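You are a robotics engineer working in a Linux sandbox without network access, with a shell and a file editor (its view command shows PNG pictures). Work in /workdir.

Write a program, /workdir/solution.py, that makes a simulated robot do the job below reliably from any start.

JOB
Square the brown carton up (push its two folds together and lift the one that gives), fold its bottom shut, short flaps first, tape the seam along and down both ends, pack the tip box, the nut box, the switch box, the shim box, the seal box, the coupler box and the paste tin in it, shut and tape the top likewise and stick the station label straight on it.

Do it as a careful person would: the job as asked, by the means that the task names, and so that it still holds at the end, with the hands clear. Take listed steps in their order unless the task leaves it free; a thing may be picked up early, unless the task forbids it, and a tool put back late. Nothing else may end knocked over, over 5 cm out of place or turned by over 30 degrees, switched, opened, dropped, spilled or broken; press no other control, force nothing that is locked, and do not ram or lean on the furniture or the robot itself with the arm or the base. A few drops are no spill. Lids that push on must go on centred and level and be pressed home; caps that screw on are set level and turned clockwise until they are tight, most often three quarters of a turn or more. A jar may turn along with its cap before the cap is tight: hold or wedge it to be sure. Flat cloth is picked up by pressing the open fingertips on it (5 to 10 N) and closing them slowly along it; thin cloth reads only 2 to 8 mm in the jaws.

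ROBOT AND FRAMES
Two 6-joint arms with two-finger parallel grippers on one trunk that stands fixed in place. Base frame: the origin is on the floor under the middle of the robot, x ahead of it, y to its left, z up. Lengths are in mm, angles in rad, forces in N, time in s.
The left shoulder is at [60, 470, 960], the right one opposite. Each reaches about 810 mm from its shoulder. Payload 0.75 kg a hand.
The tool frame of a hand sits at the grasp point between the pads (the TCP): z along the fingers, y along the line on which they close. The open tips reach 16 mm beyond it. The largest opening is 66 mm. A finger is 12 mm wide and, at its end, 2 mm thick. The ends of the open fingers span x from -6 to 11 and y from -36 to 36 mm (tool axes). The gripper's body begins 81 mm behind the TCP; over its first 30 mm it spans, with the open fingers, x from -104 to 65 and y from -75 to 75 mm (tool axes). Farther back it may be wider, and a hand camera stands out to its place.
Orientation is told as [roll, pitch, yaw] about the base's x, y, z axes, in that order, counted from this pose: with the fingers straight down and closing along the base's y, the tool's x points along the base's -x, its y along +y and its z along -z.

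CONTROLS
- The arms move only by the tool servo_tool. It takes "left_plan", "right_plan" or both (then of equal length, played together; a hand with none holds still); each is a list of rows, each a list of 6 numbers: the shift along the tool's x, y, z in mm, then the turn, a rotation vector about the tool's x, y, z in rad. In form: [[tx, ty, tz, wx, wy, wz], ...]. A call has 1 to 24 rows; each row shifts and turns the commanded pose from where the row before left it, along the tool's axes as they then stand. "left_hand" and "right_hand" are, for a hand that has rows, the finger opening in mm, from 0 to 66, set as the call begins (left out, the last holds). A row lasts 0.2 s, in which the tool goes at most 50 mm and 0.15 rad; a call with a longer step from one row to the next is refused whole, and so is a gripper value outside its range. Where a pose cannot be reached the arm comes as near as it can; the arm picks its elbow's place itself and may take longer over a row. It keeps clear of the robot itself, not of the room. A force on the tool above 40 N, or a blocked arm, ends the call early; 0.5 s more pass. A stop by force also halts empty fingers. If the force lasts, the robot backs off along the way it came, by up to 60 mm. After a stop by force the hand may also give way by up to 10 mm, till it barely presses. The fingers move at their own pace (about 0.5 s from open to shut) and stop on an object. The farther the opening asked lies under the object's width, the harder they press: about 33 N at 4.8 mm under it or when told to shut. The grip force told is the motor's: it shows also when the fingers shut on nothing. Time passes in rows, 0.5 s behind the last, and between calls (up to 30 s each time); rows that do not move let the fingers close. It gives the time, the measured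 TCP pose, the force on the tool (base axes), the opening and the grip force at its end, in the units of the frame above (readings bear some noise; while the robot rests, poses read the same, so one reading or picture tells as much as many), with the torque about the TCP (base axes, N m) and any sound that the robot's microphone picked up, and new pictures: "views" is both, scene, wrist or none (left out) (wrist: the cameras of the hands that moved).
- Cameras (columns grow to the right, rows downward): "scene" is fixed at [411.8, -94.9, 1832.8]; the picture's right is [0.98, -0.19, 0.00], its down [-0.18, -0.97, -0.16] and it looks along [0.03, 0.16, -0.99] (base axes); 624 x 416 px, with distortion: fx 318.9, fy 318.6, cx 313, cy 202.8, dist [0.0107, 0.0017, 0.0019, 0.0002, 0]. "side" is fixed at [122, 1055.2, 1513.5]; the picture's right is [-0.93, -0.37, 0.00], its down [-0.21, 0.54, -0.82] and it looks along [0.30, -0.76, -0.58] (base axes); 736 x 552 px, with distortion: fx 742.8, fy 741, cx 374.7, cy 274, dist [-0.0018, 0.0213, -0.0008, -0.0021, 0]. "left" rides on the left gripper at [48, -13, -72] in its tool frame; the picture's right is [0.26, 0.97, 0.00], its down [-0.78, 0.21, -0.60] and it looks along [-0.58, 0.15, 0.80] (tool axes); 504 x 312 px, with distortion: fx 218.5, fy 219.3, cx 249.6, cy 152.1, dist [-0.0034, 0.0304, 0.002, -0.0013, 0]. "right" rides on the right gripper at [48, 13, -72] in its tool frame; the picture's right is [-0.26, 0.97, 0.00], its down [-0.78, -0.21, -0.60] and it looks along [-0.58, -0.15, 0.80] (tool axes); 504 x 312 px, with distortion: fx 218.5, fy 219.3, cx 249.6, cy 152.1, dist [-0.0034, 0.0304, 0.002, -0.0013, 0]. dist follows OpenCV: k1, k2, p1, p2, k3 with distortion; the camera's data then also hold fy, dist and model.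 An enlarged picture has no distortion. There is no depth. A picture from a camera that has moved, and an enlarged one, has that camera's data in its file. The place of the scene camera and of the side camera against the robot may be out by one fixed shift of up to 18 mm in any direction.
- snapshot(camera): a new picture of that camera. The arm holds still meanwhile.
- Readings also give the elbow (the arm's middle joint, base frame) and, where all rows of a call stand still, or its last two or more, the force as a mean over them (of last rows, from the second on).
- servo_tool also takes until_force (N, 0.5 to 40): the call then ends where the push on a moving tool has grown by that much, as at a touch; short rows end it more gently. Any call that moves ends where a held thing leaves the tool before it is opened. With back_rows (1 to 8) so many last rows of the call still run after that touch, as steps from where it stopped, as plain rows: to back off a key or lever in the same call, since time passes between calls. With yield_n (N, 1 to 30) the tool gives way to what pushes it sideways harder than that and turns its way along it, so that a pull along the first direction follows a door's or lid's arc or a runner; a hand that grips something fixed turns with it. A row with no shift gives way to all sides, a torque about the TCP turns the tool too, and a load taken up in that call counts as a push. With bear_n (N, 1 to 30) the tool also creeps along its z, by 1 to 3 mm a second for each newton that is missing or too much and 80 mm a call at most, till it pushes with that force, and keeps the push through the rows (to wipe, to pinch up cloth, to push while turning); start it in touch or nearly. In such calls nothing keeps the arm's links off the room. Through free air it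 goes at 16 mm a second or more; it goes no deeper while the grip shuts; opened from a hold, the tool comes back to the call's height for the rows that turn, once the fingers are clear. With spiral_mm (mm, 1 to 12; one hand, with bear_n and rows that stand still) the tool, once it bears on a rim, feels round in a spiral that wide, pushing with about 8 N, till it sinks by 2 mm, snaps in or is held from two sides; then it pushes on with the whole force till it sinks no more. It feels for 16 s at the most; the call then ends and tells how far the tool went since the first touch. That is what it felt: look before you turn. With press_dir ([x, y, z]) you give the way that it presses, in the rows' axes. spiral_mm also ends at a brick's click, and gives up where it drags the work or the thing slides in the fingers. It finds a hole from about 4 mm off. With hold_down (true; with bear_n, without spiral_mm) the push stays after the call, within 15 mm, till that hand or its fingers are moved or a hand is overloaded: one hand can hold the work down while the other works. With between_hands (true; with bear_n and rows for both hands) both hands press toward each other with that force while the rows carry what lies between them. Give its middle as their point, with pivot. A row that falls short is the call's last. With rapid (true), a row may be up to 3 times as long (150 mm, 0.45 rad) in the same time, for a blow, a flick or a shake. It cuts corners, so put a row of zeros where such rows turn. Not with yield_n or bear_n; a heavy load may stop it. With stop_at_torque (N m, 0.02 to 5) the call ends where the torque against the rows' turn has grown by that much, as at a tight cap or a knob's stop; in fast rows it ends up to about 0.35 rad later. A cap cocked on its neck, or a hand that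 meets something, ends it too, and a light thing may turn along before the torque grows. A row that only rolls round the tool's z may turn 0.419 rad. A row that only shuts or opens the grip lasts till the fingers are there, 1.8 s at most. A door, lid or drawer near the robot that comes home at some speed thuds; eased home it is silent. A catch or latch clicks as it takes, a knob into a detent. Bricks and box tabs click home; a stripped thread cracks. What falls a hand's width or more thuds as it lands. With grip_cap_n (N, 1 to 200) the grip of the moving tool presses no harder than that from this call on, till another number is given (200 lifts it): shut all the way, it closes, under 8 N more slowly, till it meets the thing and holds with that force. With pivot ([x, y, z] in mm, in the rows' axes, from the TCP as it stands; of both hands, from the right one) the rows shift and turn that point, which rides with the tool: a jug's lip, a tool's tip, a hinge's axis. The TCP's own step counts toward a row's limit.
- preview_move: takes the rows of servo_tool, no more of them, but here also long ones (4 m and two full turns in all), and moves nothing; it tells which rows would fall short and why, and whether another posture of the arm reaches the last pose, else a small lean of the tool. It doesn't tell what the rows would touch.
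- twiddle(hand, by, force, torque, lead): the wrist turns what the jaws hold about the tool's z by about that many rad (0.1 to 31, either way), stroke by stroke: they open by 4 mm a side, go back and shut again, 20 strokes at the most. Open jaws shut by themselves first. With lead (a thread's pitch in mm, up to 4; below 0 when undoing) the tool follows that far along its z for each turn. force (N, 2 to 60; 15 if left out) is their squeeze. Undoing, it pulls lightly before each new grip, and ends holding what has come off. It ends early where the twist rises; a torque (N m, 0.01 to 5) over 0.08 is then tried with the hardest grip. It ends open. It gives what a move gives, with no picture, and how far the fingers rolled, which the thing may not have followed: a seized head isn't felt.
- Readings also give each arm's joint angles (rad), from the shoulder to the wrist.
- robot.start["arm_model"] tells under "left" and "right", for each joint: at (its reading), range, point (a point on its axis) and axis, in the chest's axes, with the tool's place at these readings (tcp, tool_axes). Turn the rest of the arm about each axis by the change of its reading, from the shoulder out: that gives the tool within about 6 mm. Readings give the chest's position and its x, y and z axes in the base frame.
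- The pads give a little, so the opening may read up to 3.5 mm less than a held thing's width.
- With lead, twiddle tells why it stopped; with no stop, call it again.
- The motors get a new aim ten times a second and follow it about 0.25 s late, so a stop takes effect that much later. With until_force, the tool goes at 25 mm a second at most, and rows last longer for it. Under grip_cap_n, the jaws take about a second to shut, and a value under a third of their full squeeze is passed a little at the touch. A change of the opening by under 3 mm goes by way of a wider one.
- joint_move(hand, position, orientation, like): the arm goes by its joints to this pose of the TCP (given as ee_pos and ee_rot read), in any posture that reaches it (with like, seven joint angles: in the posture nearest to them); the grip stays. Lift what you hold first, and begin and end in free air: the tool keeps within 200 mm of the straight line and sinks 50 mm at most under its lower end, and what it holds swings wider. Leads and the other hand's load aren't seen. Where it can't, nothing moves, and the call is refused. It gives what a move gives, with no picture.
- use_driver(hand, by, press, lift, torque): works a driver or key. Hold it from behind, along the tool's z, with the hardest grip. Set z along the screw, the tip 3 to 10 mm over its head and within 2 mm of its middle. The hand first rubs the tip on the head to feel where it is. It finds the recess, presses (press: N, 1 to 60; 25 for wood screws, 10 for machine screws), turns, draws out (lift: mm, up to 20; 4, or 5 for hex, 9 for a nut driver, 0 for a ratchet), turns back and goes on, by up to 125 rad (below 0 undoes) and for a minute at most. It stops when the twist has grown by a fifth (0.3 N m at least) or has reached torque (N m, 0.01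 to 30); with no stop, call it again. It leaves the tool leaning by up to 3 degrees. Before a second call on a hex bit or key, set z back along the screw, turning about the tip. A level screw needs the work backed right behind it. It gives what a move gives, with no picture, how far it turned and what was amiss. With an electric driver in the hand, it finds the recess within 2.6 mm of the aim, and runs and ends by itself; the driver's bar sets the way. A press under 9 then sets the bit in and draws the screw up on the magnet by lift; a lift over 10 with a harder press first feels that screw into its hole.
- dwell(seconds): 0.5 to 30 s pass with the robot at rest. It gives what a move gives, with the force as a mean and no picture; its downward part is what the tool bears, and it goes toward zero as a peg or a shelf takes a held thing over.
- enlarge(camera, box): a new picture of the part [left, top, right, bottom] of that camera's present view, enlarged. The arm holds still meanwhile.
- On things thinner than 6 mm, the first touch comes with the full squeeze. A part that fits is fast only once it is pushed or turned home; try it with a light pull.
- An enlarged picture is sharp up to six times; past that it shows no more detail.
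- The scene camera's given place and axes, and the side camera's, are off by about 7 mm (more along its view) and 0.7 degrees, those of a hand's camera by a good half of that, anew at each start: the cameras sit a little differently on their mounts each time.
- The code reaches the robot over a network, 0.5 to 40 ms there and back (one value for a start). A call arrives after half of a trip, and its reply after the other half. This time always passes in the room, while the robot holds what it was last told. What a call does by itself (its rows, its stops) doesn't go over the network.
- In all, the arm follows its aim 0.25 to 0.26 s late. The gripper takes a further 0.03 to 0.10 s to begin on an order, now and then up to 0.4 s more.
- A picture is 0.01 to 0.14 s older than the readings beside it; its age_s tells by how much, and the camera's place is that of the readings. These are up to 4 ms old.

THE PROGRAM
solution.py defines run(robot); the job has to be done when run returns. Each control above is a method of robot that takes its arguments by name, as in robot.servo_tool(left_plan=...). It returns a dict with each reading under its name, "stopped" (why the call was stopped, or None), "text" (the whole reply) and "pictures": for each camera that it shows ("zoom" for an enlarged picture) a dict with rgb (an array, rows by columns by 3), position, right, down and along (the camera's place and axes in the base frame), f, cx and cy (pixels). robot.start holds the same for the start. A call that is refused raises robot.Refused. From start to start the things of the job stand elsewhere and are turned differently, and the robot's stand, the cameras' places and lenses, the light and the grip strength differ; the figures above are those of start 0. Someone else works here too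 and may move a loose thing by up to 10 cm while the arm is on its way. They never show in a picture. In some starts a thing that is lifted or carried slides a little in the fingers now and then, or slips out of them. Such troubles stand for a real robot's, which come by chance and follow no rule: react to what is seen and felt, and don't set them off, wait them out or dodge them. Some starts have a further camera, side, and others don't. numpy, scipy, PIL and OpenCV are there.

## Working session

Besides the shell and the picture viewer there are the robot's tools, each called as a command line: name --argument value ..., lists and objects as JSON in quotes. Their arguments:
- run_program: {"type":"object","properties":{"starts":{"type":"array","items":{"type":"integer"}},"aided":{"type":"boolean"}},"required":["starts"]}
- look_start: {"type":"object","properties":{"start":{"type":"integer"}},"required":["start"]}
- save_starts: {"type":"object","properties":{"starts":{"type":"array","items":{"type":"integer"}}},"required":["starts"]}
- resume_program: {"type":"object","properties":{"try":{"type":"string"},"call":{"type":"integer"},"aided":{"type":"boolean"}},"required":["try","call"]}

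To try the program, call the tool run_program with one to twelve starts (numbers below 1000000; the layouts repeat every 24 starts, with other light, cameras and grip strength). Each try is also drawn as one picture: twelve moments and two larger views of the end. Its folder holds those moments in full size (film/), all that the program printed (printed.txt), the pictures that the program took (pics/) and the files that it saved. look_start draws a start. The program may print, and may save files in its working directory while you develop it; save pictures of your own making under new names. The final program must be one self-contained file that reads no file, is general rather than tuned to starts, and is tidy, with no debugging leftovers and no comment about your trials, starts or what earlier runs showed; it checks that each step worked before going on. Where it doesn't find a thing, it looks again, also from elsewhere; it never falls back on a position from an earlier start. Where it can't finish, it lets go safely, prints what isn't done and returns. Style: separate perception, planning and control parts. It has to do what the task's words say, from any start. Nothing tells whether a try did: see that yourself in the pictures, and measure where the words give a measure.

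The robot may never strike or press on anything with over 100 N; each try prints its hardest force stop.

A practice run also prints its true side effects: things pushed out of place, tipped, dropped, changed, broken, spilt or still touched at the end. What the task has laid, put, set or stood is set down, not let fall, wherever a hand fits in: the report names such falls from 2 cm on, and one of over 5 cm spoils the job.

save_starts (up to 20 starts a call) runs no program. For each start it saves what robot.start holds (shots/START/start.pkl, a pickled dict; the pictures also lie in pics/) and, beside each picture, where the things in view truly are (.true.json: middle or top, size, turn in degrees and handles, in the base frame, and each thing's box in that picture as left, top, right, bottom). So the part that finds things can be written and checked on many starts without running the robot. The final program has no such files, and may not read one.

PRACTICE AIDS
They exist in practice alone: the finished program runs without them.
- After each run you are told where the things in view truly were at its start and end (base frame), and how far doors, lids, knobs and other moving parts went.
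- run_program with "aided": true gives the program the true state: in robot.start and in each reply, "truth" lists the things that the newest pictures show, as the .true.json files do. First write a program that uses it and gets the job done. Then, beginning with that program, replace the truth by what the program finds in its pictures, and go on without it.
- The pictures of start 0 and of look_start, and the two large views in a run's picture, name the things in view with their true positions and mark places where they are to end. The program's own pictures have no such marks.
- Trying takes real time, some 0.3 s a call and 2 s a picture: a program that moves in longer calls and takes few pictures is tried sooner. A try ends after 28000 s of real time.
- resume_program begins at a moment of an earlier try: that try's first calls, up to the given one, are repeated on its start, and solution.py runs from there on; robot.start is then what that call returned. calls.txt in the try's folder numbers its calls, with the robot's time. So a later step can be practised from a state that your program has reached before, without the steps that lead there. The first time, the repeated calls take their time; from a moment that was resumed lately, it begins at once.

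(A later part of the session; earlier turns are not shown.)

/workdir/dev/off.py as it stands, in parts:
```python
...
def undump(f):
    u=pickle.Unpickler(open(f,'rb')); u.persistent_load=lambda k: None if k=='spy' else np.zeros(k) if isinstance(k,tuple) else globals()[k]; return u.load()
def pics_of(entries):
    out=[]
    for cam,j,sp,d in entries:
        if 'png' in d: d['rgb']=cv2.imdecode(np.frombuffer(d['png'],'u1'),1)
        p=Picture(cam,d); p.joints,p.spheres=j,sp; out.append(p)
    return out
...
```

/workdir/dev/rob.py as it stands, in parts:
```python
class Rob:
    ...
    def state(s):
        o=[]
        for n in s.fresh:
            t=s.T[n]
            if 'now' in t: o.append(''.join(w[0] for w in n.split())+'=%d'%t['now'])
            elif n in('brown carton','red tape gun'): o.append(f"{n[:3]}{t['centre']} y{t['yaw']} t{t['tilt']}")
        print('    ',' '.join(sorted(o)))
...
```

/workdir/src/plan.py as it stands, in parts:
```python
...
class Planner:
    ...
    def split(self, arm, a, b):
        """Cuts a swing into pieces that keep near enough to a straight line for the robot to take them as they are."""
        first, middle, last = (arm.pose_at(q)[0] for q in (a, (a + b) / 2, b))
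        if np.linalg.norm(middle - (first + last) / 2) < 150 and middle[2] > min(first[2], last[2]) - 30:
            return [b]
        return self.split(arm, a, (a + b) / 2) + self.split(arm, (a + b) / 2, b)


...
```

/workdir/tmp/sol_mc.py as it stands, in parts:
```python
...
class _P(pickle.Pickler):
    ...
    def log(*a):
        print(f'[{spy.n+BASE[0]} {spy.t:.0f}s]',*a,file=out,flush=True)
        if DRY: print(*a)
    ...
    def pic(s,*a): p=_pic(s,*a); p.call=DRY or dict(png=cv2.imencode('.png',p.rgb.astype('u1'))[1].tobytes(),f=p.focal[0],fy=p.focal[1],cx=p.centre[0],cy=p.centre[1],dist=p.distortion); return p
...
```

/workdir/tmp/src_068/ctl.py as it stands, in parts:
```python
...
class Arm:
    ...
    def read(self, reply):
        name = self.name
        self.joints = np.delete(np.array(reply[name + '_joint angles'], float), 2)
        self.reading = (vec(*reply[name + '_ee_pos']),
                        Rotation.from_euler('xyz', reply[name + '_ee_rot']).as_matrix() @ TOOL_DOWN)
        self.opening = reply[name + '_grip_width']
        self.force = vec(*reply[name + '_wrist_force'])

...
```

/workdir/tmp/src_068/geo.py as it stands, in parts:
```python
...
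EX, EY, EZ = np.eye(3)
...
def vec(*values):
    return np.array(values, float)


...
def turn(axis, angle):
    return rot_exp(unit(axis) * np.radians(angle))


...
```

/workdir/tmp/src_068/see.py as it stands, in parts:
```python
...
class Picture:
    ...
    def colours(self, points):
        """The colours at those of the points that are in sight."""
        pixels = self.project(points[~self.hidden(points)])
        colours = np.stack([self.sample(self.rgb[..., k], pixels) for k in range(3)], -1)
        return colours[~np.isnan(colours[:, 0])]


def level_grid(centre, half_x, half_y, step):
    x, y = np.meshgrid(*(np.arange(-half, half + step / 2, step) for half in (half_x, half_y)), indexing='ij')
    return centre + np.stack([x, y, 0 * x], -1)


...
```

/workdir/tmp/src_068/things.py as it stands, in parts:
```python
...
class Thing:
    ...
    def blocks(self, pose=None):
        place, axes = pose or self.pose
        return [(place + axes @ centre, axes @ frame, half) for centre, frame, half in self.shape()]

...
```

View /workdir/tmp/a.png

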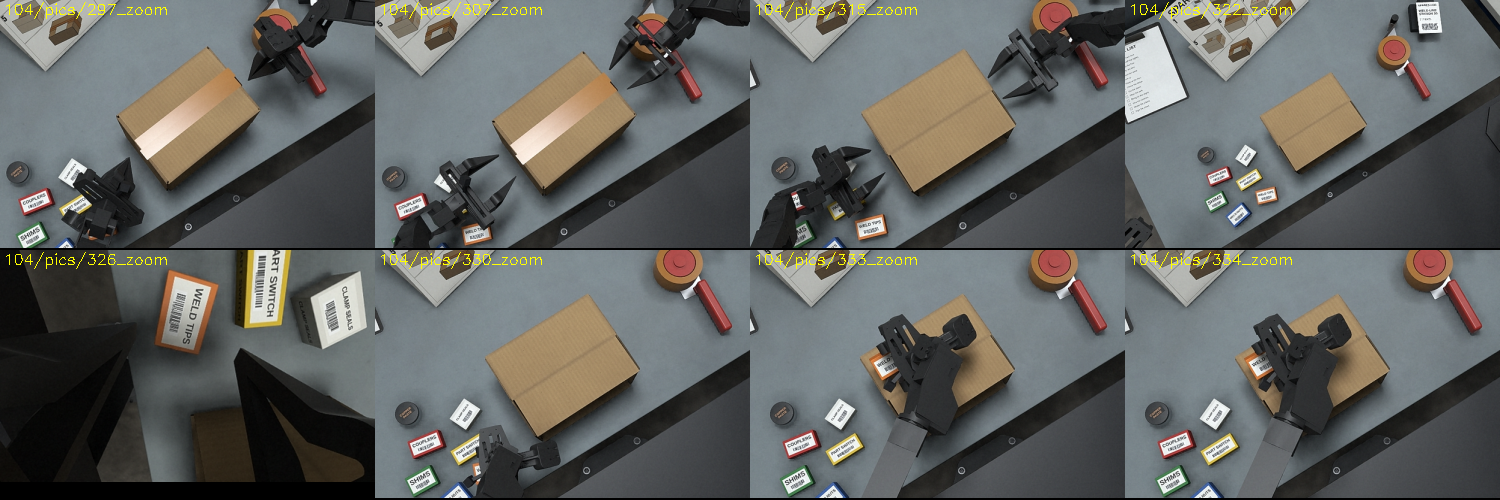

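```bash
cd /workdir && cat > solution.py <<'E'
def run(robot):
    r = robot.start
    print(r['text'][:900])
    for cam in ('scene','side','left','right'):
        r = robot.snapshot(camera=cam)
        if cam=='scene':
            for t in r['truth']:
                if 'carton' in t['name'] and 'flap' not in t['name']: print(t)
E
sed -n '/^class Carton/,/^class [A-BD-Z]/p' src/things.py
```

```text
class Carton(Thing):
    """The carton. Its frame sits in its middle: x along the long walls, z along the tube.

    Its state is x, y, yaw, the angle between its walls, its roll about x,
    and how far the four upper flaps are folded in.
    """

    VIEW, GRID, REACHES = 270, 5, (20, 12, 6, 4, 3)
    LENGTH, WIDTH, THICK, FLAP = 240.0, 170.0, 3.5, 86.0
    HINGE = (50.5, 47.0, 50.5, 47.0)
    END, TOP, FLOOR = LENGTH / 2 + THICK, HINGE[FAR] + THICK / 2, HINGE[HEAD] - THICK / 2
    SKEW, ROLL, FLAPS = 3, 4, slice(5, 9)

    def __init__(self):
        super().__init__('carton', 420, 20, 90)
        self.state = np.append(self.state, [2, 90, 0, 0, 0, 0])
        self.lower = np.zeros(4)

    @property
    def flaps(self):
        return self.state[self.FLAPS]

    @property
    def home(self):
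        axes = turn(EZ, self.state[2]) @ turn(EX, self.state[self.ROLL])
        return vec(*self.state[:2], self.rest_height(axes)), axes

    @property
    def spreads(self):
        flaps = 10 * (self.flaps % 90 > 0)
        return vec(*super().spreads, *vec(4, 0, *flaps) * (self.state[self.SKEW] > 2))

    def rest_height(self, axes):
        """The height of its middle when it rests on the table with these axes."""
        return TABLE + max(np.abs(axes[2] @ frame) @ half - axes[2] @ centre for centre, frame, half in self.shape())

    def wall(self, side):
        """A wall's middle and axes (along it, outward, along the tube) in the carton's frame."""
        across = heading(180 - self.state[self.SKEW])
        middle, along = ((-across * self.WIDTH / 2, -EX), (EX * self.LENGTH / 2, -across),
                         (across * self.WIDTH / 2, EX), (-EX * self.LENGTH / 2, across))[side]
        axes = np.array([[along[0], -along[1], 0], [along[1], along[0], 0], [0, 0, 1]])
        return middle + axes[:, 1] * self.THICK / 2, axes

    def hinge(self, side, angle, end=1):
        """The middle of a flap's hinge and the flap's axes (along the hinge, outward, toward its free edge)."""
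        middle, axes = self.wall(side)
        c, s = cosd(angle), sind(angle)
        return middle + EZ * end * self.HINGE[side], axes @ np.array([[end, 0, 0], [0, c, -s], [0, end * s, end * c]])

    def shape(self):
        blocks = []
        for side in range(4):
            half = (self.LENGTH, self.WIDTH)[side % 2] / 2
            blocks.append((*self.wall(side), vec(half + 0.8, self.THICK / 2, self.HINGE[side])))
            for end, angle in ((1, self.flaps[side]), (-1, self.lower[side])):
                place, axes = self.hinge(side, angle, end)
                blocks.append((place + axes[:, 2] * self.FLAP / 2, axes, vec(half - 3, self.THICK / 2, self.FLAP / 2)))
        return blocks

    def marks(self, eye):
        return [Blocks(self.blocks()).outline(eye, 'brown')]

    def variants(self):
        others = [copy.deepcopy(self) for _ in range(5) if self.state[self.ROLL] and not self.flaps.any()]
        for other, skew in zip(others, (2, 20, 42, 65, 90)):
            other.state[self.SKEW] = skew
        return others

    def folded(self, *flaps):
        """A copy with the upper flaps at these angles."""
        other = copy.deepcopy(self)
        other.flaps[:] = flaps
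        return other

    def holds(self, thing):
        """Whether a thing lies within its walls."""
        return np.all(np.abs(compose(inverse(self.pose), thing.pose)[0][:2]) < (self.LENGTH / 2, self.WIDTH / 2))

    def let_go(self):
        """Takes note that flaps which are neither held nor taped spring back."""
        if self.flaps.min() < 90:
            self.flaps[:] -= (self.flaps > (60, 85, 60, 85)) * vec(35, 12, 35, 12)

    def rest_at(self, x, y, yaw, roll):
        """Takes note of a new pose; once it is upside down, its ends change names."""
        self.state[[0, 1, 2, self.ROLL]] = x, y, yaw, roll % 180
        if abs(roll) == 180:
            mirror = [NEAR, HEAD, FAR, TAIL]
            self.state[self.SKEW] = 180 - self.state[self.SKEW]
            self.flaps[:], self.lower = self.lower[mirror], self.flaps[mirror]


@functools.cache
def hand_spheres(sign, opening):
    """Spheres that cover a hand: rows of x, y, z in the tool's frame and the radius, the fingertips first."""
    rows = []
    for depth in (2, 11, 22, 35, 50, 67, 85):
        radius = min(1.0 + 0.18 * depth, 10.5)
        rows += [(x, side * (opening / 2 + 0.085 * depth + radius), TIP - depth, radius)
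                 for side in (-1, 1) for x in (radius - 5.5 - 0.34 * depth, 5.5 + 0.22 * depth - radius)]
    rows += [(x, y, -91, 12) for x in (-29, 14) for y in np.linspace(-65, 65, 7)]
    rows += [(x, y, z, 17) for x, z in ((-77, -120), (-99, -109), (-95, -124)) for y in (-12, 12)]
    rows += [(51, 13 * sign, -82, 15), (-10, 0, -118, 31), (-45, 0, -130, 22), (0, 0, -160, 34), (0, 0, -200, 38)]
    return np.array(rows)


FINGERTIPS = 12     # so many of a hand's spheres may touch what it works on


def arm_spheres(arm, joints, opening=None):
    """Centres and radii of the spheres that cover what an arm holds, its hand and its links."""
    elbow, wrist, place, axes = arm.chain(joints + arm.zero)[:4]
    hand = np.vstack([arm.cargo, hand_spheres(arm.sign, round(arm.opening if opening is None else opening))])
    links = np.vstack([np.linspace(wrist, elbow, 8)[1:], np.linspace(elbow, arm.shoulder, 6)[1:-1]])
    return np.vstack([place + hand[:, :3] @ axes.T, links]) + arm.base, np.append(hand[:, 3], [36] * 6 + [48] * 5)
```

resume_program --try "068_start104" --call 271 --aided true

```text
start 104: the program ran to its end; ended at 443 s after 4 calls; force stops 0; side effects: spares right is still touched; spares left is still touched; picture: runs/069_start104/film.png
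truly, at the start (base frame, mm): brown carton middle [360.0, 100.0, 742.0], turned -81.0 degrees; tip box middle [293.0, 298.0, 756.0], turned -108.0 degrees; brown carton inside top [316.0, 94.0, 828.0], turned -81.0 degrees; nut box middle [287.0, 401.0, 758.0], turned -80.0 degrees; switch box middle [364.0, 322.0, 754.0], turned -89.0 degrees; shim box middle [359.0, 444.0, 751.0], turned -92.0 degrees; seal box middle [437.0, 293.0, 755.0], turned -64.0 degrees; coupler box middle [424.0, 398.0, 755.0], turned -98.0 degrees; paste tin middle [505.0, 401.0, 757.0], turned -80.0 degrees; station label middle [516.0, -462.0, 815.0], turned -119.0 degrees; brown carton back wall middle [386.0, -68.0, 752.0], turned to 178.0 degrees (shut 90.0, open 0.0); brown carton back bottom flap middle [293.0, -82.0, 752.0], turned to 0.0 degrees (shut 90.0, open 0.0); brown carton left wall middle [355.0, 135.0, 749.0], turned to 2.0 degrees (shut 90.0, open 0.0); brown carton front bottom flap middle [268.0, 86.0, 742.0], turned to 0.0 degrees (shut 90.0, open 0.0); brown carton back top flap middle [479.0, -54.0, 752.0], turned to 0.0 degrees (shut 90.0, open 0.0); brown carton left bottom flap middle [266.0, 122.0, 749.0], turned to 0.0 degrees (shut 90.0, open 0.0)
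truly, at the end (base frame, mm): brown carton middle [384.0, 36.0, 934.0], turned -86.0 degrees; tip box middle [293.0, 298.0, 756.0], turned -108.0 degrees; brown carton inside top [440.0, 42.0, 855.0], turned -86.0 degrees; nut box middle [287.0, 401.0, 758.0], turned -80.0 degrees; switch box middle [364.0, 322.0, 754.0], turned -89.0 degrees; shim box middle [359.0, 444.0, 751.0], turned -92.0 degrees; seal box middle [437.0, 293.0, 755.0], turned -64.0 degrees; coupler box middle [424.0, 398.0, 755.0], turned -98.0 degrees; paste tin middle [505.0, 401.0, 757.0], turned -80.0 degrees; station label middle [516.0, -462.0, 815.0], turned -119.0 degrees; brown carton left wall middle [388.0, 158.0, 851.0], turned to 88.3 degrees (shut 90.0, open 0.0); brown carton right wall middle [405.0, -85.0, 846.0], turned to 88.3 degrees (shut 90.0, open 0.0); brown carton right bottom flap middle [448.0, -39.0, 853.0], turned to 89.9 degrees (shut 90.0, open 0.0); brown carton left bottom flap middle [437.0, 118.0, 858.0], turned to 89.9 degrees (shut 90.0, open 0.0); brown carton left top flap middle [300.0, 152.0, 838.0], turned to -0.0 degrees (shut 90.0, open 0.0); brown carton right top flap middle [316.0, -91.0, 833.0], turned to -0.0 degrees (shut 90.0, open 0.0)
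truly, parts that move: brown carton back wall turns from 90 (shut) to 0 (open) degrees: 178 at the start, 45 to 178 on the way, 91.7 at the end; brown carton back bottom flap turns from 90 (shut) to 0 (open) degrees: 0 at the start, -1.6 to 90.3 on the way, 90.2 at the end; brown carton left wall turns from 90 (shut) to 0 (open) degrees: 2 at the start, 2 to 135 on the way, 88.3 at the end; brown carton front bottom flap turns from 90 (shut) to 0 (open) degrees: 0 at the start, -1.3 to 90.3 on the way, 90.2 at the end; brown carton back top flap turns from 90 (shut) to 0 (open) degrees: 0 at the start, 0 to 2.8 on the way, 1 at the end; brown carton left bottom flap turns from 90 (shut) to 0 (open) degrees: 0 at the start, 0 to 121.3 on the way, 89.9 at the end; brown carton left top flap turns from 90 (shut) to 0 (open) degrees: 0 at the start, 0 to 0 on the way, -0 at the end; brown carton front top flap turns from 90 (shut) to 0 (open) degrees: 0 at the start, 0 to 2.9 on the way, 1 at the end
t: 442.5
left_ee_pos: [386.3, 183.7, 859.2]
left_ee_rot: [1.612, 0.001, -2.885]
left_wrist_force: [0.2, 4.4, 3.9]
left_ft_torque: [0.14, 0.03, -0.12]
left_grip_width: 56.2
left_grip_force: 0.1
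left_joint angles: [0.326, 0.717, 0.0, 2.26, -0.988, -1.522, -1.436]
left_elbow: [289.1, 392.1, 1146.9]
right_ee_pos: [384.0, -97.8, 838.6]
right_ee_rot: [-1.545, -0.04, -2.834]
right_wrist_force: [1.9, -3.4, 1.1]
right_ft_torque: [-0.34, -0.13, -0.07]
right_grip_width: 56.2
right_grip_force: 1.0
right_joint angles: [0.442, 0.895, 0.0, 1.707, -1.47, -1.48, -0.993]
right_elbow: [305.1, -353.9, 1100.9]
left joints allow a turn about the tool's z of: [1.571, -4.363]
right joints allow a turn about the tool's z of: [4.014, -1.92]
chest position: [0.2, 0.0, 959.9]
chest axes: [[1.0, 0.0, 0.0], [0.0, 1.0, 0.0], [0.0, 0.0, 1.0]]
{'name': 'brown carton', 'centre': [384.0, 36.0, 934.0], 'size': [240.0, 101.0, 4.0], 'yaw': -86.0, 'tilt': 171, 'foot_top_z': [923.0, 946.0]}
{'name': 'brown carton inside', 'top': [440.0, 42.0, 855.0], 'size': [228.0, 158.0], 'yaw': -86.0}
{'name': 'brown carton left wall', 'centre': [388.0, 158.0, 851.0], 'moves': 'turns', 'axis': [0.99, 0.06, 0.15], 'pivot': [401.0, 156.0, 767.0], 'now': 88.3, 'shut_open': [90.0, 0.0]}
```

```bash
cd /workdir && ./mk final; python3 - <<'E'
import glob,re
for f in sorted(glob.glob('runs/06[0-7]_start*/dev.txt')):
    t=open(f).read()
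    out=[]
    for st in ('STEP 2 ','STEP 10 '):
        if st not in t: continue
        s=t.split(st)[1].split('STEP')[0]
        sp=re.findall(r"hold_wall', \{'spin': (-?\d+), 'first': (-?\d+), 'last': (-?\d+)",s)
        cs=re.findall(r"mv l.* r .*C \[([^\]]*)\]",s)
        cs=[c.split()[:5] for c in cs]
        out.append('/'.join(','.join(x) for x in sp)+' '+' '.join(c[4].rstrip('.') for c in cs[2:6]))
    print(f[5:-8],' | '.join(out))
E
ls runs/067_start78/*.pkl | wc -l; grep -n "see" dev/*.py | head -12
```

```text
060_start7 
061_start0 45,15,0/90,0,0 90 135 0 180 | 90,-15,30/90,0,15 0 89 0 0
061_start1 45,15,0/90,30,0 90 135 0 0 | 90,-15,15/90,-30,15 -0 -89 0 -0
061_start10 45,15,0/90,0,0 90 135 0 180 | 90,-15,30/90,-30,15 -0 -89 0 0
061_start13 45,15,0/90,15,0 90 135 0 0 | 90,-15,42/90,-30,15 -0 87 0 0
061_start5 45,15,0/90,30,0 90 135 180 -180 | 45,0,42/90,-30,15 -0 86 0 -0
061_start6 45,15,0/90,15,0 90 128 180 180 | 90,-15,42/90,-30,15 -0 87 0 0
062_start13 45,15,0/90,15,0 90 123 174 -1 | 45,0,42/90,-30,15 -0 81 0 0
062_start25 45,15,0/90,30,0 90 135 180 -0 | 90,-15,30/90,-30,15 -0 90 0 0
062_start26 135,-30,0/90,30,0 90 134 180 -0 | 45,0,30/90,-30,15 -0 83 0 -0
062_start27 45,15,0/90,15,0 90 135 180 -1 | 45,0,42/90,0,15 -0 81 -0 0
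062_start28 -45,15,0/90,15,0 90 135 180 0
062_start30 45,15,0/90,15,0 90 135 180 -0 | 45,0,42/90,-30,15 0 84 0 0
062_start31 45,15,0/90,15,0 90 135 180 -0 | 45,0,42/90,-15,15 -0 82 0 0
062_start32 135,-30,0/90,15,0 90 135 180 -0 | 90,-15,30/90,-15,15 -0 -89 0 0
062_start33 45,15,0/90,15,0 90 135 180 -0 | 45,0,42/90,-30,15 -0 86 0 0
062_start34 45,15,0/90,0,0 90 135 0 -0 | 90,-15,42/90,-30,15 -0 90 0 0
062_start35 90,-15,0/90,15,0 90 135 180 -0 | 45,0,42/90,0,15 0 90 -0 0
062_start36 45,15,0/90,15,0 90 134 180 -0 | 45,0,42/90,-30,15 -0 83 0 0
063_start28 -45,15,0/90,15,0 90 135 0 -0
063_start48 45,15,0/90,0,0 90 135 180 -0 | 90,-15,30/90,0,15 -0 90 0 0
063_start49 45,15,0/90,30,0 90 135 0 -0 | 90,-15,30/90,-30,15 -0 81 0 0
063_start50 135,-30,0/90,30,0 90 134 180 -0 | 90,-15,42/90,-30,15 -0 82 0 0
063_start51 135,-30,0/90,15,0 90 135 -0 -0
063_start53 135,-30,0/90,15,0 90 134 0 0 | 45,0,42/90,0,15 -0 90 0 0
063_start54 45,15,0/90,15,0 90 135 180 -0 | 45,0,42/90,-30,15 -0 89 0 0
063_start55 45,15,0/90,15,0 90 135 0 -0 | 90,-15,42/90,-15,15 -0 88 0 0
063_start56 135,-30,0/90,15,0 90 134 180 -0 | 90,-15,30/90,-15,15 -0 89 -0 0
063_start57 45,15,0/90,0,0 90 135 180 -0 | 45,0,42/90,-30,15 0 90 -1 -0
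063_start58 45,15,0/90,0,0 90 135 0 -0 | 90,-15,42/90,-30,15 -0 85 0 -0
063_start59 -90,0,-15/90,15,0 90 135 180 -0 | 45,0,42/90,0,15 0 -90 0 0
067_start28 -45,15,0/90,15,0 90 135 -0 0 | 90,-15,30/90,-15,15 0 -90 0 0
067_start72 45,15,0/90,0,0 90 135 180 -0 | 90,-15,30/90,0,15 0 -89 0 0
067_start73 45,15,0/90,30,0 90 135 180 -0 | 90,-15,30/90,-30,15 -0 84 0 0
067_start74 135,-30,0/90,30,0 90 134 180 -0 | 45,0,30/90,-15,15 -0 82 0 0
067_start75 45,15,0/90,15,0 90 135 180 -0 | 45,0,42/90,0,15 -0 89 0 0
067_start76 135,-30,0/90,15,0 90 135 180 -0 | 90,-15,30/90,-15,15 -0 -89 0 -0
067_start77 45,15,0/90,0,0 90 135 180 -0 | 90,-15,42/90,-15,15 -0 90 0 0
067_start78 45,15,0/90,15,0 90 135 180 -0 | 45,0,42/90,-30,15 0 89 0 0
067_start79 45,15,0/90,15,0 90 135 0 0 | 45,0,42/90,0,15 0 90 -0 0
067_start81 45,15,0/90,15,0 90 136 180 0 | 45,0,42/90,-15,15 0 90 0 0
067_start82 45,15,0/90,0,0 90 135 -0 -0 | 90,-15,42/90,-30,15 -0 90 -0 0
067_start83 135,-30,0/90,15,0 90 135 0 -0 | 45,0,42/90,0,15 -0 89 0 0
107
dev/main.py:45:        log('see',thing.name,ok,'%.2f %d'%last['q'],thing.state,'ERR',None if tr is None else thing.state-tr)
dev/main.py:46:        open(f'see{spy.n+BASE[0]:03d}.pkl','wb').write(dump((before,a,k,tr,[(p.camera,p.joints,p.spheres,p.call) for p in L[1]]))); return ok
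dev/off.py:3:exec(''.join(open(f).read() for f in('src/geo.py','src/ctl.py','src/things.py','src/see.py','src/plan.py','src/job.py','dev/dbg.py','dev/truth.py') if os.path.exists(f)))
```

```bash
cd /workdir && cat dev/off.py; cat dev/main.py | cut -c1-220; cat mk; sed -n 1,75p src/things.py
```

```text
# offline helpers
import json,glob,time,sys,os
exec(''.join(open(f).read() for f in('src/geo.py','src/ctl.py','src/things.py','src/see.py','src/plan.py','src/job.py','dev/dbg.py','dev/truth.py') if os.path.exists(f)))
def load(f):
    p=json.load(open(f+'.json')); p['rgb']=cv2.imread(f+'.png')[:,:,::-1].copy(); return p
def draw(pic,things,im=None,s=1):
    im=cv2.resize(pic.rgb[...,::-1].astype('u1'),None,fx=s,fy=s) if im is None else im
    for t in things:
        B=Blocks(t.blocks())
        for m in t.marks(pic.eye):
            X=B.world(*m[:2])
            for p,h in zip(pic.project(X),pic.hidden(X)): cv2.circle(im,tuple(np.rint((p+.5)*s-.5).astype(int).tolist()),1 if s>1 else 0,(255,0,255) if h else (0,255,0) if m.colour!='shade' else (255,255,0),-1)
    return im
def mont(ims,cols=3,W=1500):
    h=max(i.shape[0] for i in ims); w=max(i.shape[1] for i in ims); M=np.zeros((-(-len(ims)//cols)*h,cols*w,3),'u1')
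    for k,i in enumerate(ims): M[k//cols*h:k//cols*h+i.shape[0],k%cols*w:k%cols*w+i.shape[1]]=i
    if M.shape[1]>W: M=cv2.resize(M,None,fx=W/M.shape[1],fy=W/M.shape[1],interpolation=cv2.INTER_AREA)
    cv2.imwrite('tmp/a.png',M)
import io
def undump(f):
    u=pickle.Unpickler(open(f,'rb')); u.persistent_load=lambda k: None if k=='spy' else np.zeros(k) if isinstance(k,tuple) else globals()[k]; return u.load()
def pics_of(entries):
    out=[]
    for cam,j,sp,d in entries:
        if 'png' in d: d['rgb']=cv2.imdecode(np.frombuffer(d['png'],'u1'),1)
        p=Picture(cam,d); p.joints,p.spheres=j,sp; out.append(p)
    return out
if os.path.exists('tmp/a.png'): os.remove('tmp/a.png')
# ---- dev harness
import io,base64,zlib,time,traceback
class _P(pickle.Pickler):
    def persistent_id(s,o):
        if isinstance(o,Spy): return 'spy'
        if isinstance(o,(type,type(unit))) and globals().get(o.__name__) is o and not o.__module__.startswith(('scipy','numpy','collections')): return o.__name__
        if isinstance(o,np.ndarray) and o.size>100000: return o.shape
def dump(job):
    b=io.BytesIO(); _P(b).dump(job); return b.getvalue()
def undump(b,spy):
    u=pickle.Unpickler(io.BytesIO(b)); u.persistent_load=lambda k: spy if k=='spy' else np.zeros(k) if isinstance(k,tuple) else globals()[k]; return u.load()
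def true_state(thing,truth,T):
    if isinstance(thing,Carton):
        k=true_carton(truth)
        if not k: return None
        c,R,a,ang,_=k; names='flbr'; e='t'
        if R[:,2]@thing.pose[1][:,2]<0: R=R*V(1,-1,-1); a=180-a; names='blfr'; e='b'
        return V(*c[:2],thing.state[2]+wrap(azimuth(R[:,0])-thing.state[2]),a,np.degrees(np.arctan2(R[2,1],R[2,2])),*[ang.get(n+e,np.nan) for n in names])
    t=T.get(thing.name) or T.get('red '+thing.name)
    if not t: return None
    if isinstance(thing,Gun): return V(*(V(*t['centre'])-turn(EZ,t['yaw'])@V(-142.2,52.8,0))[:2],t['yaw'])
    return V(*t['centre'][:2],thing.state[2]+wrap(t['yaw']-thing.state[2],90)*(thing.name!='paste tin'))
def why(arm,p,grasp,stages,options,scenes,partner=None,opening=None,like=None,touching=True):
    T=p.track; S=np.minimum(T-arm.LOW,arm.HIGH-T); D=np.abs(np.diff(T,axis=0)); pl=np.array([arm.pose_at(q)[0] for q in T]); R=[]
    for i,(st,B) in enumerate(zip(stages,scenes if isinstance(scenes,list) else itertools.repeat(scenes))):
        P=p.way(*st); q=arm.nearest(P,T[np.linalg.norm(pl-P[0],axis=1).argmin()]); c,r=arm_spheres(arm,q,opening); d=(B.distance(c)-r)[FINGERTIPS:-4]; k=Planner.clearance(arm,q,B,partner,opening,True)
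        R.append((round(k),i,f'sph{d.argmin()+FINGERTIPS}@{c[d.argmin()+FINGERTIPS].round()}' if d.min()<=k else 'self' if Planner.clearance(arm,q,B,None,opening,True)<=k else 'other'))
    return f'slack {S.min():.2f} q{S.argmin()%6+1}@{S.argmin()//6}/{len(T)} step {D.max():.2f} room {min(R)}'
def run(robot):
    spy=Spy(robot); DRY='DRY' in globals(); out=open('dev.txt','w'); t00=time.time()
    def log(*a):
        print(f'[{spy.n+BASE[0]} {spy.t:.0f}s]',*a,file=out,flush=True)
        if DRY: print(*a)
    _pr=print
    def pr(*a,**k):
        _pr(*a,**k)
        if 'file' not in k and not DRY: _pr(f'[{spy.n+BASE[0]}] PRINT',*a,file=out,flush=True)
    globals()['print']=pr; globals()['log']=spy.say=log; BASE=[0]; first=0
    _adj=adjust; last={}
    def adj(*a): last['q']=_adj(*a); last['a']=a; return last['q']
    globals()['adjust']=adj; _loc=Eyes.locate
    def loc(s,thing,*a,**k):
        if DRY: return robot.locate(thing)
        before=copy.deepcopy(thing); ok=_loc(s,thing,*a,**k); tr=true_state(thing,spy.truth,spy.T); L=last['a']
        log('see',thing.name,ok,'%.2f %d'%last['q'],thing.state,'ERR',None if tr is None else thing.state-tr)
        open(f'see{spy.n+BASE[0]:03d}.pkl','wb').write(dump((before,a,k,tr,[(p.camera,p.joints,p.spheres,p.call) for p in L[1]]))); return ok
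    _mh=Eyes.measure_hold
    def mh(s,gun):
        if DRY: return True
        h0=gun.hold.copy(); ok=_mh(s,gun); h=compose(inverse(true_gun(spy.T['red tape gun'],gun.arm.pose)),gun.arm.pose)
        log('hold',ok,'%.2f %d'%last['q'],gun.hold,'true',h[0]+h[1][:,2]*16,'%.1f'%np.degrees(np.arcsin(-h[1][2,2])),'roller err',compose(h,inverse(gun.grip))[0])
        open(f'hold{spy.n+BASE[0]:03d}.pkl','wb').write(dump((gun,h0,h,[(p.camera,p.joints,p.spheres,p.call) for p in last['a'][1]]))); return ok
    Eyes.measure_hold=mh
    Eyes.locate=loc; _pic=Eyes.picture
    def pic(s,*a): p=_pic(s,*a); p.call=DRY or dict(png=cv2.imencode('.png',p.rgb.astype('u1'))[1].tobytes(),f=p.focal[0],fy=p.focal[1],cx=p.centre[0],cy=p.centre[1],dist=p.distortion); return p
    Eyes.picture=pic; _ch=Planner.choose
    def ch(s,arm,*a,**k):
        t=time.process_time(); p=_ch(s,arm,*a,**k); log('plan',arm.name,'%.2f'%p.score,p.way and (p.way.func.__name__,p.way.keywords,p.track[0]),'%.1fs'%(time.process_time()-t),p.way and why(arm,p,*a,**k)); return p
    Planner.choose=ch; _go=Rig.move
    def mv(s,left=None,right=None,*a,**k):
        try: _go(s,left,right,*a,**k)
        finally:
            if not DRY and 'onmove' in globals(): onmove(job,spy,left,right)
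            if not DRY: log('  mv',*[f'{A.name[0]} {A.tip.round()} give {A.give.round()} F {A.force.round()} g{A.opening:.0f}' for A,p in((s.left,left),(s.right,right)) if p is not None],'C',np.round(true_state(job.carto
            if not DRY and s.right.held is job.gun and right is not None and true_carton(spy.truth) and any('gun' in t['name'] for t in spy.truth):
                G=true_gun(spy.T['red tape gun'],s.right.pose); h=compose(inverse(G),s.right.pose); log('     ',gunrep(G,*true_carton(spy.truth)[:2]),'hold',h[0]+h[1][:,2]*16,'%.1f'%np.degrees(np.arcsin(-h[1][2,2])),'Fw 
    Rig.move=mv; _sw=Rig.glide
    def sw(s,arm,q):
        q0=arm.joints
        try: _sw(s,arm,q)
        finally: log('  glide',arm.name,q0,q,arm.joints-q)
    Rig.glide=sw; _ca=Job.carry
    def ca(s,*a,**k): log('carry',np.round(a),k); return _ca(s,*a,**k)
    Job.carry=ca; _lp=Job.peel_label
    def lp(s): _lp(s); log('pair','%.2f'%s.laying.score,list(s.laying.way.keywords.values()))
    Job.peel_label=lp; _dr=Job.drag
    def dr(s,a,o,t,g): log('pair','DRAG',t.name,(g.state-t.state)[:3]); _dr(s,a,o,t,g)
    Job.drag=dr
    if STATES:
        f=spy.snapshot(camera='scene')['pictures']['scene']['position']; key=min(STATES,key=lambda k:np.abs(V(*k)-f).sum())
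        first,BASE[0],b=STATES[key]; job=undump(zlib.decompress(base64.b64decode(b)),spy); job.rig.note(spy.start)
        for A in (job.left,job.right): A.__dict__={**Arm(A.name).__dict__,**A.__dict__}
        job.planner.__dict__={**Planner([]).__dict__,**job.planner.__dict__}
        job.gun.__dict__={**Gun().__dict__,**job.gun.__dict__}
        _E=Eyes; globals()['Eyes']=lambda r:None; job.__dict__={**Job(spy).__dict__,**job.__dict__}; globals()['Eyes']=_E
        if 'upgrade' in globals(): upgrade(job)
    else: job=Job(spy)
    if DRY: robot.attach(job,globals())
    try:
        for i,(name,step) in list(enumerate(job.steps()))[first:LAST]:
            if 'experiment' in globals() and STATES: experiment(job,spy); break
            log('STEP',i,name); job.attempt(name,step) if RETRY else step()
            if not DRY:
                if 'after' in globals(): after(name,job,spy)
                spy.dwell(seconds=0.5); pickle.dump((tuple(map(float,job.eyes.cameras['scene'].mount[0])),i+1,spy.n+BASE[0],dump(job)),open(f'state{i+1}.pkl','wb'))
                if i==0: [log('cal',a.name,np.degrees(a.zero),a.base,job.eyes.cameras[a.name].error*V(1,1,1,57,57,57),job.edge) for a in (job.left,job.right)]
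        print('OK t=%.0f real=%.0f'%(spy.t,time.time()-t00))
    except Exception as e:
        log(traceback.format_exc()); print('FAIL',i,name,repr(e)[:150],'line',[f'{f.name}:{f.lineno}' for f in traceback.extract_tb(e.__traceback__)][1:4],'call',spy.n+BASE[0])
    if not DRY:
        for cam in ('side','scene'):
            try: spy.zoom(job.carton.pose[0],260,cam)
            except Exception: pass
        spy.save()
#!/usr/bin/env python3
# mk [last=N] [retry] [eN.py] [runs/X:step ...] | mk final
import sys,pickle,base64,zlib
src=''.join(open(f'src/{f}.py').read() for f in('geo','ctl','things','see','plan','job'))
if 'final' not in sys.argv:
    S={};last=None;ex=''
    for a in sys.argv[1:]:
        if a.startswith('last='): last=int(a[5:])
        elif a.endswith('.py'): ex=open('dev/'+a).read()
        elif ':' in a:
            r,k=a.split(':'); key,i,n,b=pickle.load(open(f'{r}/state{k}.pkl','rb')); S[key]=(i,n,base64.b64encode(zlib.compress(b)).decode()); print(r,'call',n)
    src+=''.join(open(f'dev/{f}.py').read() for f in('dbg','truth','main'))+ex+f'\nSTATES={S!r}\nLAST={last}\nRETRY={"retry" in sys.argv}\n'
open('solution.py','w').write(src)
# ---------------------------------------------------------------------------
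# Models of the things and of the arms
# ---------------------------------------------------------------------------

FAR, HEAD, NEAR, TAIL = range(4)    # the carton's walls; the head is the end on the robot's left

# Points on a thing's edges: the part that each lies on, its place in that part's frame,
# the direction in which the colour ends there (base frame), and that colour's name.
Marks = namedtuple('Marks', 'parts points normals colour')


class Blocks:
    """A set of oriented boxes, each given as (centre, axes, half sizes)."""

    def __init__(self, blocks):
        self.centres, self.axes, self.halves = (np.array(part, float) for part in zip(*blocks))

    def local(self, points):
        return (points - self.centres[:, None]) @ self.axes

    def world(self, parts, points):
        return self.centres[parts] + np.einsum('nij,nj->ni', self.axes[parts], points)

    def distance(self, points):
        over = np.abs(self.local(points)) - self.halves[:, None]
        return (np.linalg.norm(np.maximum(over, 0), axis=2) + np.minimum(over.max(2), 0)).min(0)

    def entry(self, eye, points):
        """Where each ray first meets a box, counted from the eye (0) to its point (1)."""
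        start = self.local(eye[None])
        way = self.local(points) - start + 1e-9
        sides = (-self.halves[:, None] - start) / way, (self.halves[:, None] - start) / way
        near, far = np.minimum(*sides).max(2), np.maximum(*sides).min(2)
        return np.where((near < far) & (far > 0), near, np.inf).min(0)

    def outline(self, eye, colour, spacing=9.0):
        """The edges at which the boxes stand out against what lies behind them."""
        rows = [(part, along, *np.insert(np.delete(half, along) * signs, along, s))
                for part, half in enumerate(self.halves) for along in range(3)
                for signs in itertools.product((-1, 1), repeat=2)
                for s in np.arange(5 - half[along], half[along] - 3, spacing)]
        parts, along = np.array(rows)[:, :2].astype(int).T
        points = np.array(rows)[:, 2:]
        places = self.world(parts, points)
        normals = unit(np.cross(places - eye, self.axes[parts, :, along]))
        ahead, behind = (np.isfinite(self.entry(eye, places + normals * side)) for side in (0.2, -0.2))
        normals[ahead] *= -1
        keep = ahead != behind
        keep[keep] = np.isinf(self.entry(eye, places[keep] + normals[keep] * 4))
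        return Marks(parts[keep], points[keep], normals[keep], colour)


def rectangle(half_x, half_y, z, count=7, extent=0.8):
    """Points round a level rectangle and their outward directions."""
    rows = [(vec(*(side * (half_x, half_y) + side[::-1] * (half_x, half_y) * s), z), vec(*side, 0))
            for side in (vec(1, 0), vec(0, 1), vec(-1, 0), vec(0, -1)) for s in np.linspace(-extent, extent, count)]
    return tuple(map(np.array, zip(*rows)))


def circle(centre, radius, count=24):
    normals = np.array([heading(a) for a in np.arange(count) * 360 / count])
    return centre + normals * radius, normals


class Thing:
    """Something on the table. Its state starts with x, y and yaw; its first block carries its marks."""

    height = 0.0
    MASS = 0.0
    VIEW, GRID = 200, 3     # the radius of a picture of it, and the grid on which it is sought
    YAWS = np.arange(-45, 46, 3)
    REACHES = (5, 4, 3)     # how far (pixels) its edges are sought, round by round

    def __init__(self, name, x, y, yaw=0.0):
        self.name, self.state = name, vec(x, y, yaw)
```

```bash
cd /workdir && cat > tmp/mouth.py <<'E'
exec(open('dev/off.py').read())
import re
np.set_printoptions(precision=2,suppress=True,linewidth=200)
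def stat(pic,c):
    place,axes=c.pose
    top=max(b[0][2]+np.abs(b[1][2])@b[2] for b in c.blocks())
    g=level_grid(vec(0,0,0),100,65,5).reshape(-1,3)@turn(EZ,c.state[2]).T+vec(*place[:2],top)
    col=pic.colours(g); L=np.log(col[:,0]+5); p=np.percentile(L,[10,50,90]); return '%.2f %.2f'%(p[1]-p[0],p[2]-p[0])
for f in sorted(glob.glob('runs/06[2-7]_start*/dev.txt')):
    t=open(f).read(); d=os.path.dirname(f); out=[]
    for st in ('STEP 2 ','STEP 10 '):
        if st not in t: continue
        s=t.split(st)[1].split('STEP')[0]
        for n,stt in re.findall(r"\[(\d+) \d+s\] see carton True \S+ \d+ \[([^\]]*)\]",s):
            try: before,a,k,tr,en=undump(f'{d}/see{int(n):03d}.pkl')
            except Exception as e: continue
            before.state[:]=np.array(stt.split(),float); out.append(stat(pics_of(en)[0],before))
    print(d[5:],' | '.join(out))
E
python3 tmp/mouth.py
```

```text
062_start13 0.04 0.07 | 0.33 1.12 | 0.04 0.36 | 0.77 1.12
062_start25 0.03 0.06 | 0.51 1.05 | 0.04 0.11 | 0.38 1.01
062_start26 0.05 0.07 | 0.49 1.10 | 0.05 0.36 | 0.88 1.04
062_start27 0.04 0.06 | 0.28 0.89 | 0.04 0.33 | 0.77 0.99
062_start28 0.04 0.07 | 0.54 1.15
062_start30 0.04 0.06 | 0.21 0.91 | 0.03 0.20 | 0.48 1.18
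062_start31 0.04 0.07 | 0.33 1.02 | 0.04 0.33 | 0.75 1.05
062_start32 0.03 0.06 | 0.45 1.06 | 0.05 0.28 | 0.87 1.04
062_start33 0.04 0.07 | 0.73 1.09 | 0.04 0.45 | 0.89 1.04
062_start34 0.04 0.07 | 0.35 0.99 | 0.05 0.20 | 0.84 1.02
062_start35 0.04 0.06 | 0.28 0.94 | 0.03 0.16 | 0.81 0.99
062_start36 0.05 0.09 | 0.46 0.93 | 0.03 0.21 | 0.61 0.88
063_start28 0.04 0.07 | 0.52 1.15
063_start48 0.04 0.09 | 0.78 1.02 | 0.04 0.37 | 0.82 0.95
063_start49 0.04 0.08 | 0.27 1.14 | 0.05 0.25 | 0.80 1.19
063_start50 0.03 0.05 | 0.33 0.99 | 0.04 0.25 | 0.67 1.05
063_start51 0.04 0.07 | 0.67 1.08
063_start53 0.04 0.07 | 0.65 1.11 | 0.05 0.39 | 0.86 1.06
063_start54 0.04 0.06 | 0.24 0.93 | 0.03 0.19 | 0.42 1.17
063_start55 0.04 0.08 | 0.25 1.13 | 0.03 0.30 | 0.82 1.15
063_start56 0.04 0.06 | 0.55 0.95 | 0.06 0.42 | 0.80 0.98
063_start57 0.04 0.06 | 0.38 1.10 | 0.06 0.36 | 0.84 1.06
063_start58 0.04 0.06 | 0.59 1.03 | 0.03 0.37 | 0.84 0.98
063_start59 0.04 0.07 | 0.46 0.62 | 0.03 0.21 | 0.59 0.70
067_start28 0.04 0.07 | 0.54 1.15 | 0.03 0.40 | 0.93 1.12
067_start72 0.04 0.07 | 0.73 0.99 | 0.03 0.42 | 0.74 0.89
067_start73 0.05 0.08 | 0.48 1.01 | 0.04 0.47 | 0.82 1.01
067_start74 0.03 0.05 | 0.26 0.87 | 0.05 0.24 | 0.72 0.98
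067_start75 0.04 0.07 | 0.35 0.94 | 0.04 0.31 | 0.75 1.01
067_start76 0.04 0.07 | 0.64 1.06 | 0.04 0.46 | 0.87 1.02
067_start77 0.04 0.07 | 0.54 1.15 | 0.04 0.41 | 0.90 1.07
067_start78 0.04 0.07 | 0.53 0.73 | 0.04 0.26 | 0.55 0.67
067_start79 0.04 0.07 | 0.19 0.89 | 0.04 0.18 | 0.38 1.19
067_start81 0.03 0.06 | 0.62 0.84 | 0.05 0.41 | 0.63 0.76
067_start82 0.04 0.06 | 0.27 1.12 | 0.03 0.31 | 0.85 1.16
067_start83 0.04 0.08 | 0.20 1.09 | 0.03 0.23 | 0.76 1.23
```

```bash
cd /workdir && sed -n 440,600p runs/068_start100/calls.txt | awk '{printf "%s:%s:%s ",$1,$2,substr($4,1,3)}'; echo; ls runs/068_start100/pics | grep png | tr '\n' ' ' | sed 's/.png//g' | cut -c700-; ./vv 6 $(ls runs/068_start100/pics/*.png | awk -F/ '{n=substr($4,1,3)+0; if(n>=478&&n<=640)print}')
```

```text
440:697.4:enl 441:699.1:enl 442:703.5:joi 443:703.5:enl 444:706.8:ser 445:708.9:joi 446:712.4:joi 447:713.7:joi 448:715.1:ser 449:717.3:joi 450:717.3:enl 451:720.9:ser 452:723.4:ser 453:731.9:dwe 454:734.0:ser 455:734.0:enl 456:734.1:enl 457:734.1:enl 458:739.0:joi 459:743.9:joi 460:745.2:joi 461:748.8:joi 462:752.3:joi 463:753.6:joi 464:753.6:enl 465:756.1:ser 466:757.2:ser 467:758.5:ser 468:761.1:ser 469:763.4:ser 470:764.1:ser 471:765.4:ser 472:767.2:ser 473:767.9:ser 474:770.1:ser 475:771.8:ser 476:771.8:enl 477:776.8:ser 478:777.9:joi 479:780.3:ser 480:781.2:joi 481:781.2:enl 482:783.9:ser 483:785.0:ser 484:786.4:ser 485:787.4:ser 486:788.3:ser 487:789.6:ser 488:791.4:ser 489:792.1:ser 490:794.3:ser 491:796.0:ser 492:796.0:enl 493:800.9:ser 494:801.8:joi 495:803.8:ser 496:804.7:joi 497:804.7:enl 498:807.2:ser 499:808.4:ser 500:809.7:ser 501:810.7:ser 502:811.5:ser 503:812.8:ser 504:814.5:ser 505:815.3:ser 506:817.4:ser 507:819.2:ser 508:819.2:enl 509:823.5:ser 510:824.4:joi 511:826.7:ser 512:827.6:joi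 513:827.6:enl 514:830.5:ser 515:831.6:ser 516:832.9:ser 517:834.0:ser 518:834.7:ser 519:836.0:ser 520:837.8:ser 521:838.5:ser 522:840.6:ser 523:842.4:ser 524:842.4:enl 525:847.4:ser 526:848.3:joi 527:850.5:ser 528:852.0:joi 529:852.9:joi 530:852.9:enl 531:855.3:ser 532:856.4:ser 533:857.7:ser 534:859.5:ser 535:861.6:ser 536:862.3:ser 537:863.6:ser 538:865.4:ser 539:866.1:ser 540:867.4:ser 541:869.2:ser 542:869.2:enl 543:874.1:ser 544:875.9:joi 545:877.2:joi 546:878.8:joi 547:880.9:ser 548:882.0:joi 549:882.9:joi 550:882.9:enl 551:885.4:ser 552:886.5:ser 553:887.8:ser 554:889.6:ser 555:891.6:ser 556:892.3:ser 557:893.9:ser 558:895.6:ser 559:896.3:ser 560:897.6:ser 561:899.4:ser 562:899.4:enl 563:904.0:ser 564:905.1:joi 565:907.6:ser 566:908.6:joi 567:909.5:joi 568:909.6:enl 569:911.9:ser 570:913.0:ser 571:914.3:ser 572:916.1:ser 573:917.8:ser 574:919.3:ser 575:920.9:ser 576:920.9:enl 577:927.1:joi 578:928.9:joi 579:930.6:joi 580:932.6:joi 581:933.5:joi 582:933.5:enl 583:936.3:ser 584:937.5:ser 585:938.8:ser 586:940.5:ser 587:942.2:ser 588:943.8:ser 589:945.3:ser 590:945.3:enl 591:948.1:ser 592:949.8:joi 593:952.5:joi 594:953.8:joi 595:956.1:ser 596:957.2:joi 597:959.0:joi 598:959.0:enl 599:959.0:enl 600:959.0:enl 
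oom 333_zoom 337_zoom 350_zoom 354_zoom 358_zoom 371_zoom 375_zoom 379_zoom 393_zoom 397_zoom 401_zoom 415_zoom 419_zoom 422_zoom 435_zoom 439_zoom 442_zoom 456_zoom 460_zoom 463_zoom 479_zoom 480_zoom 483_zoom 488_zoom 489_zoom 490_zoom 492_zoom 500_zoom 505_zoom 506_zoom 507_zoom 515_zoom 527_zoom 532_zoom 544_zoom 549_zoom 560_zoom 565_zoom 577_zoom 583_zoom 595_zoom 604_zoom 616_zoom 622_zoom 630_zoom 637_zoom 645_zoom 653_zoom 654_zoom 655_zoom 675_zoom 680_zoom 683_zoom 693_zoom 741_zoom 742_zoom 746_zoom 754_zoom 761_zoom 762_zoom 782_zoom 783_zoom 
```

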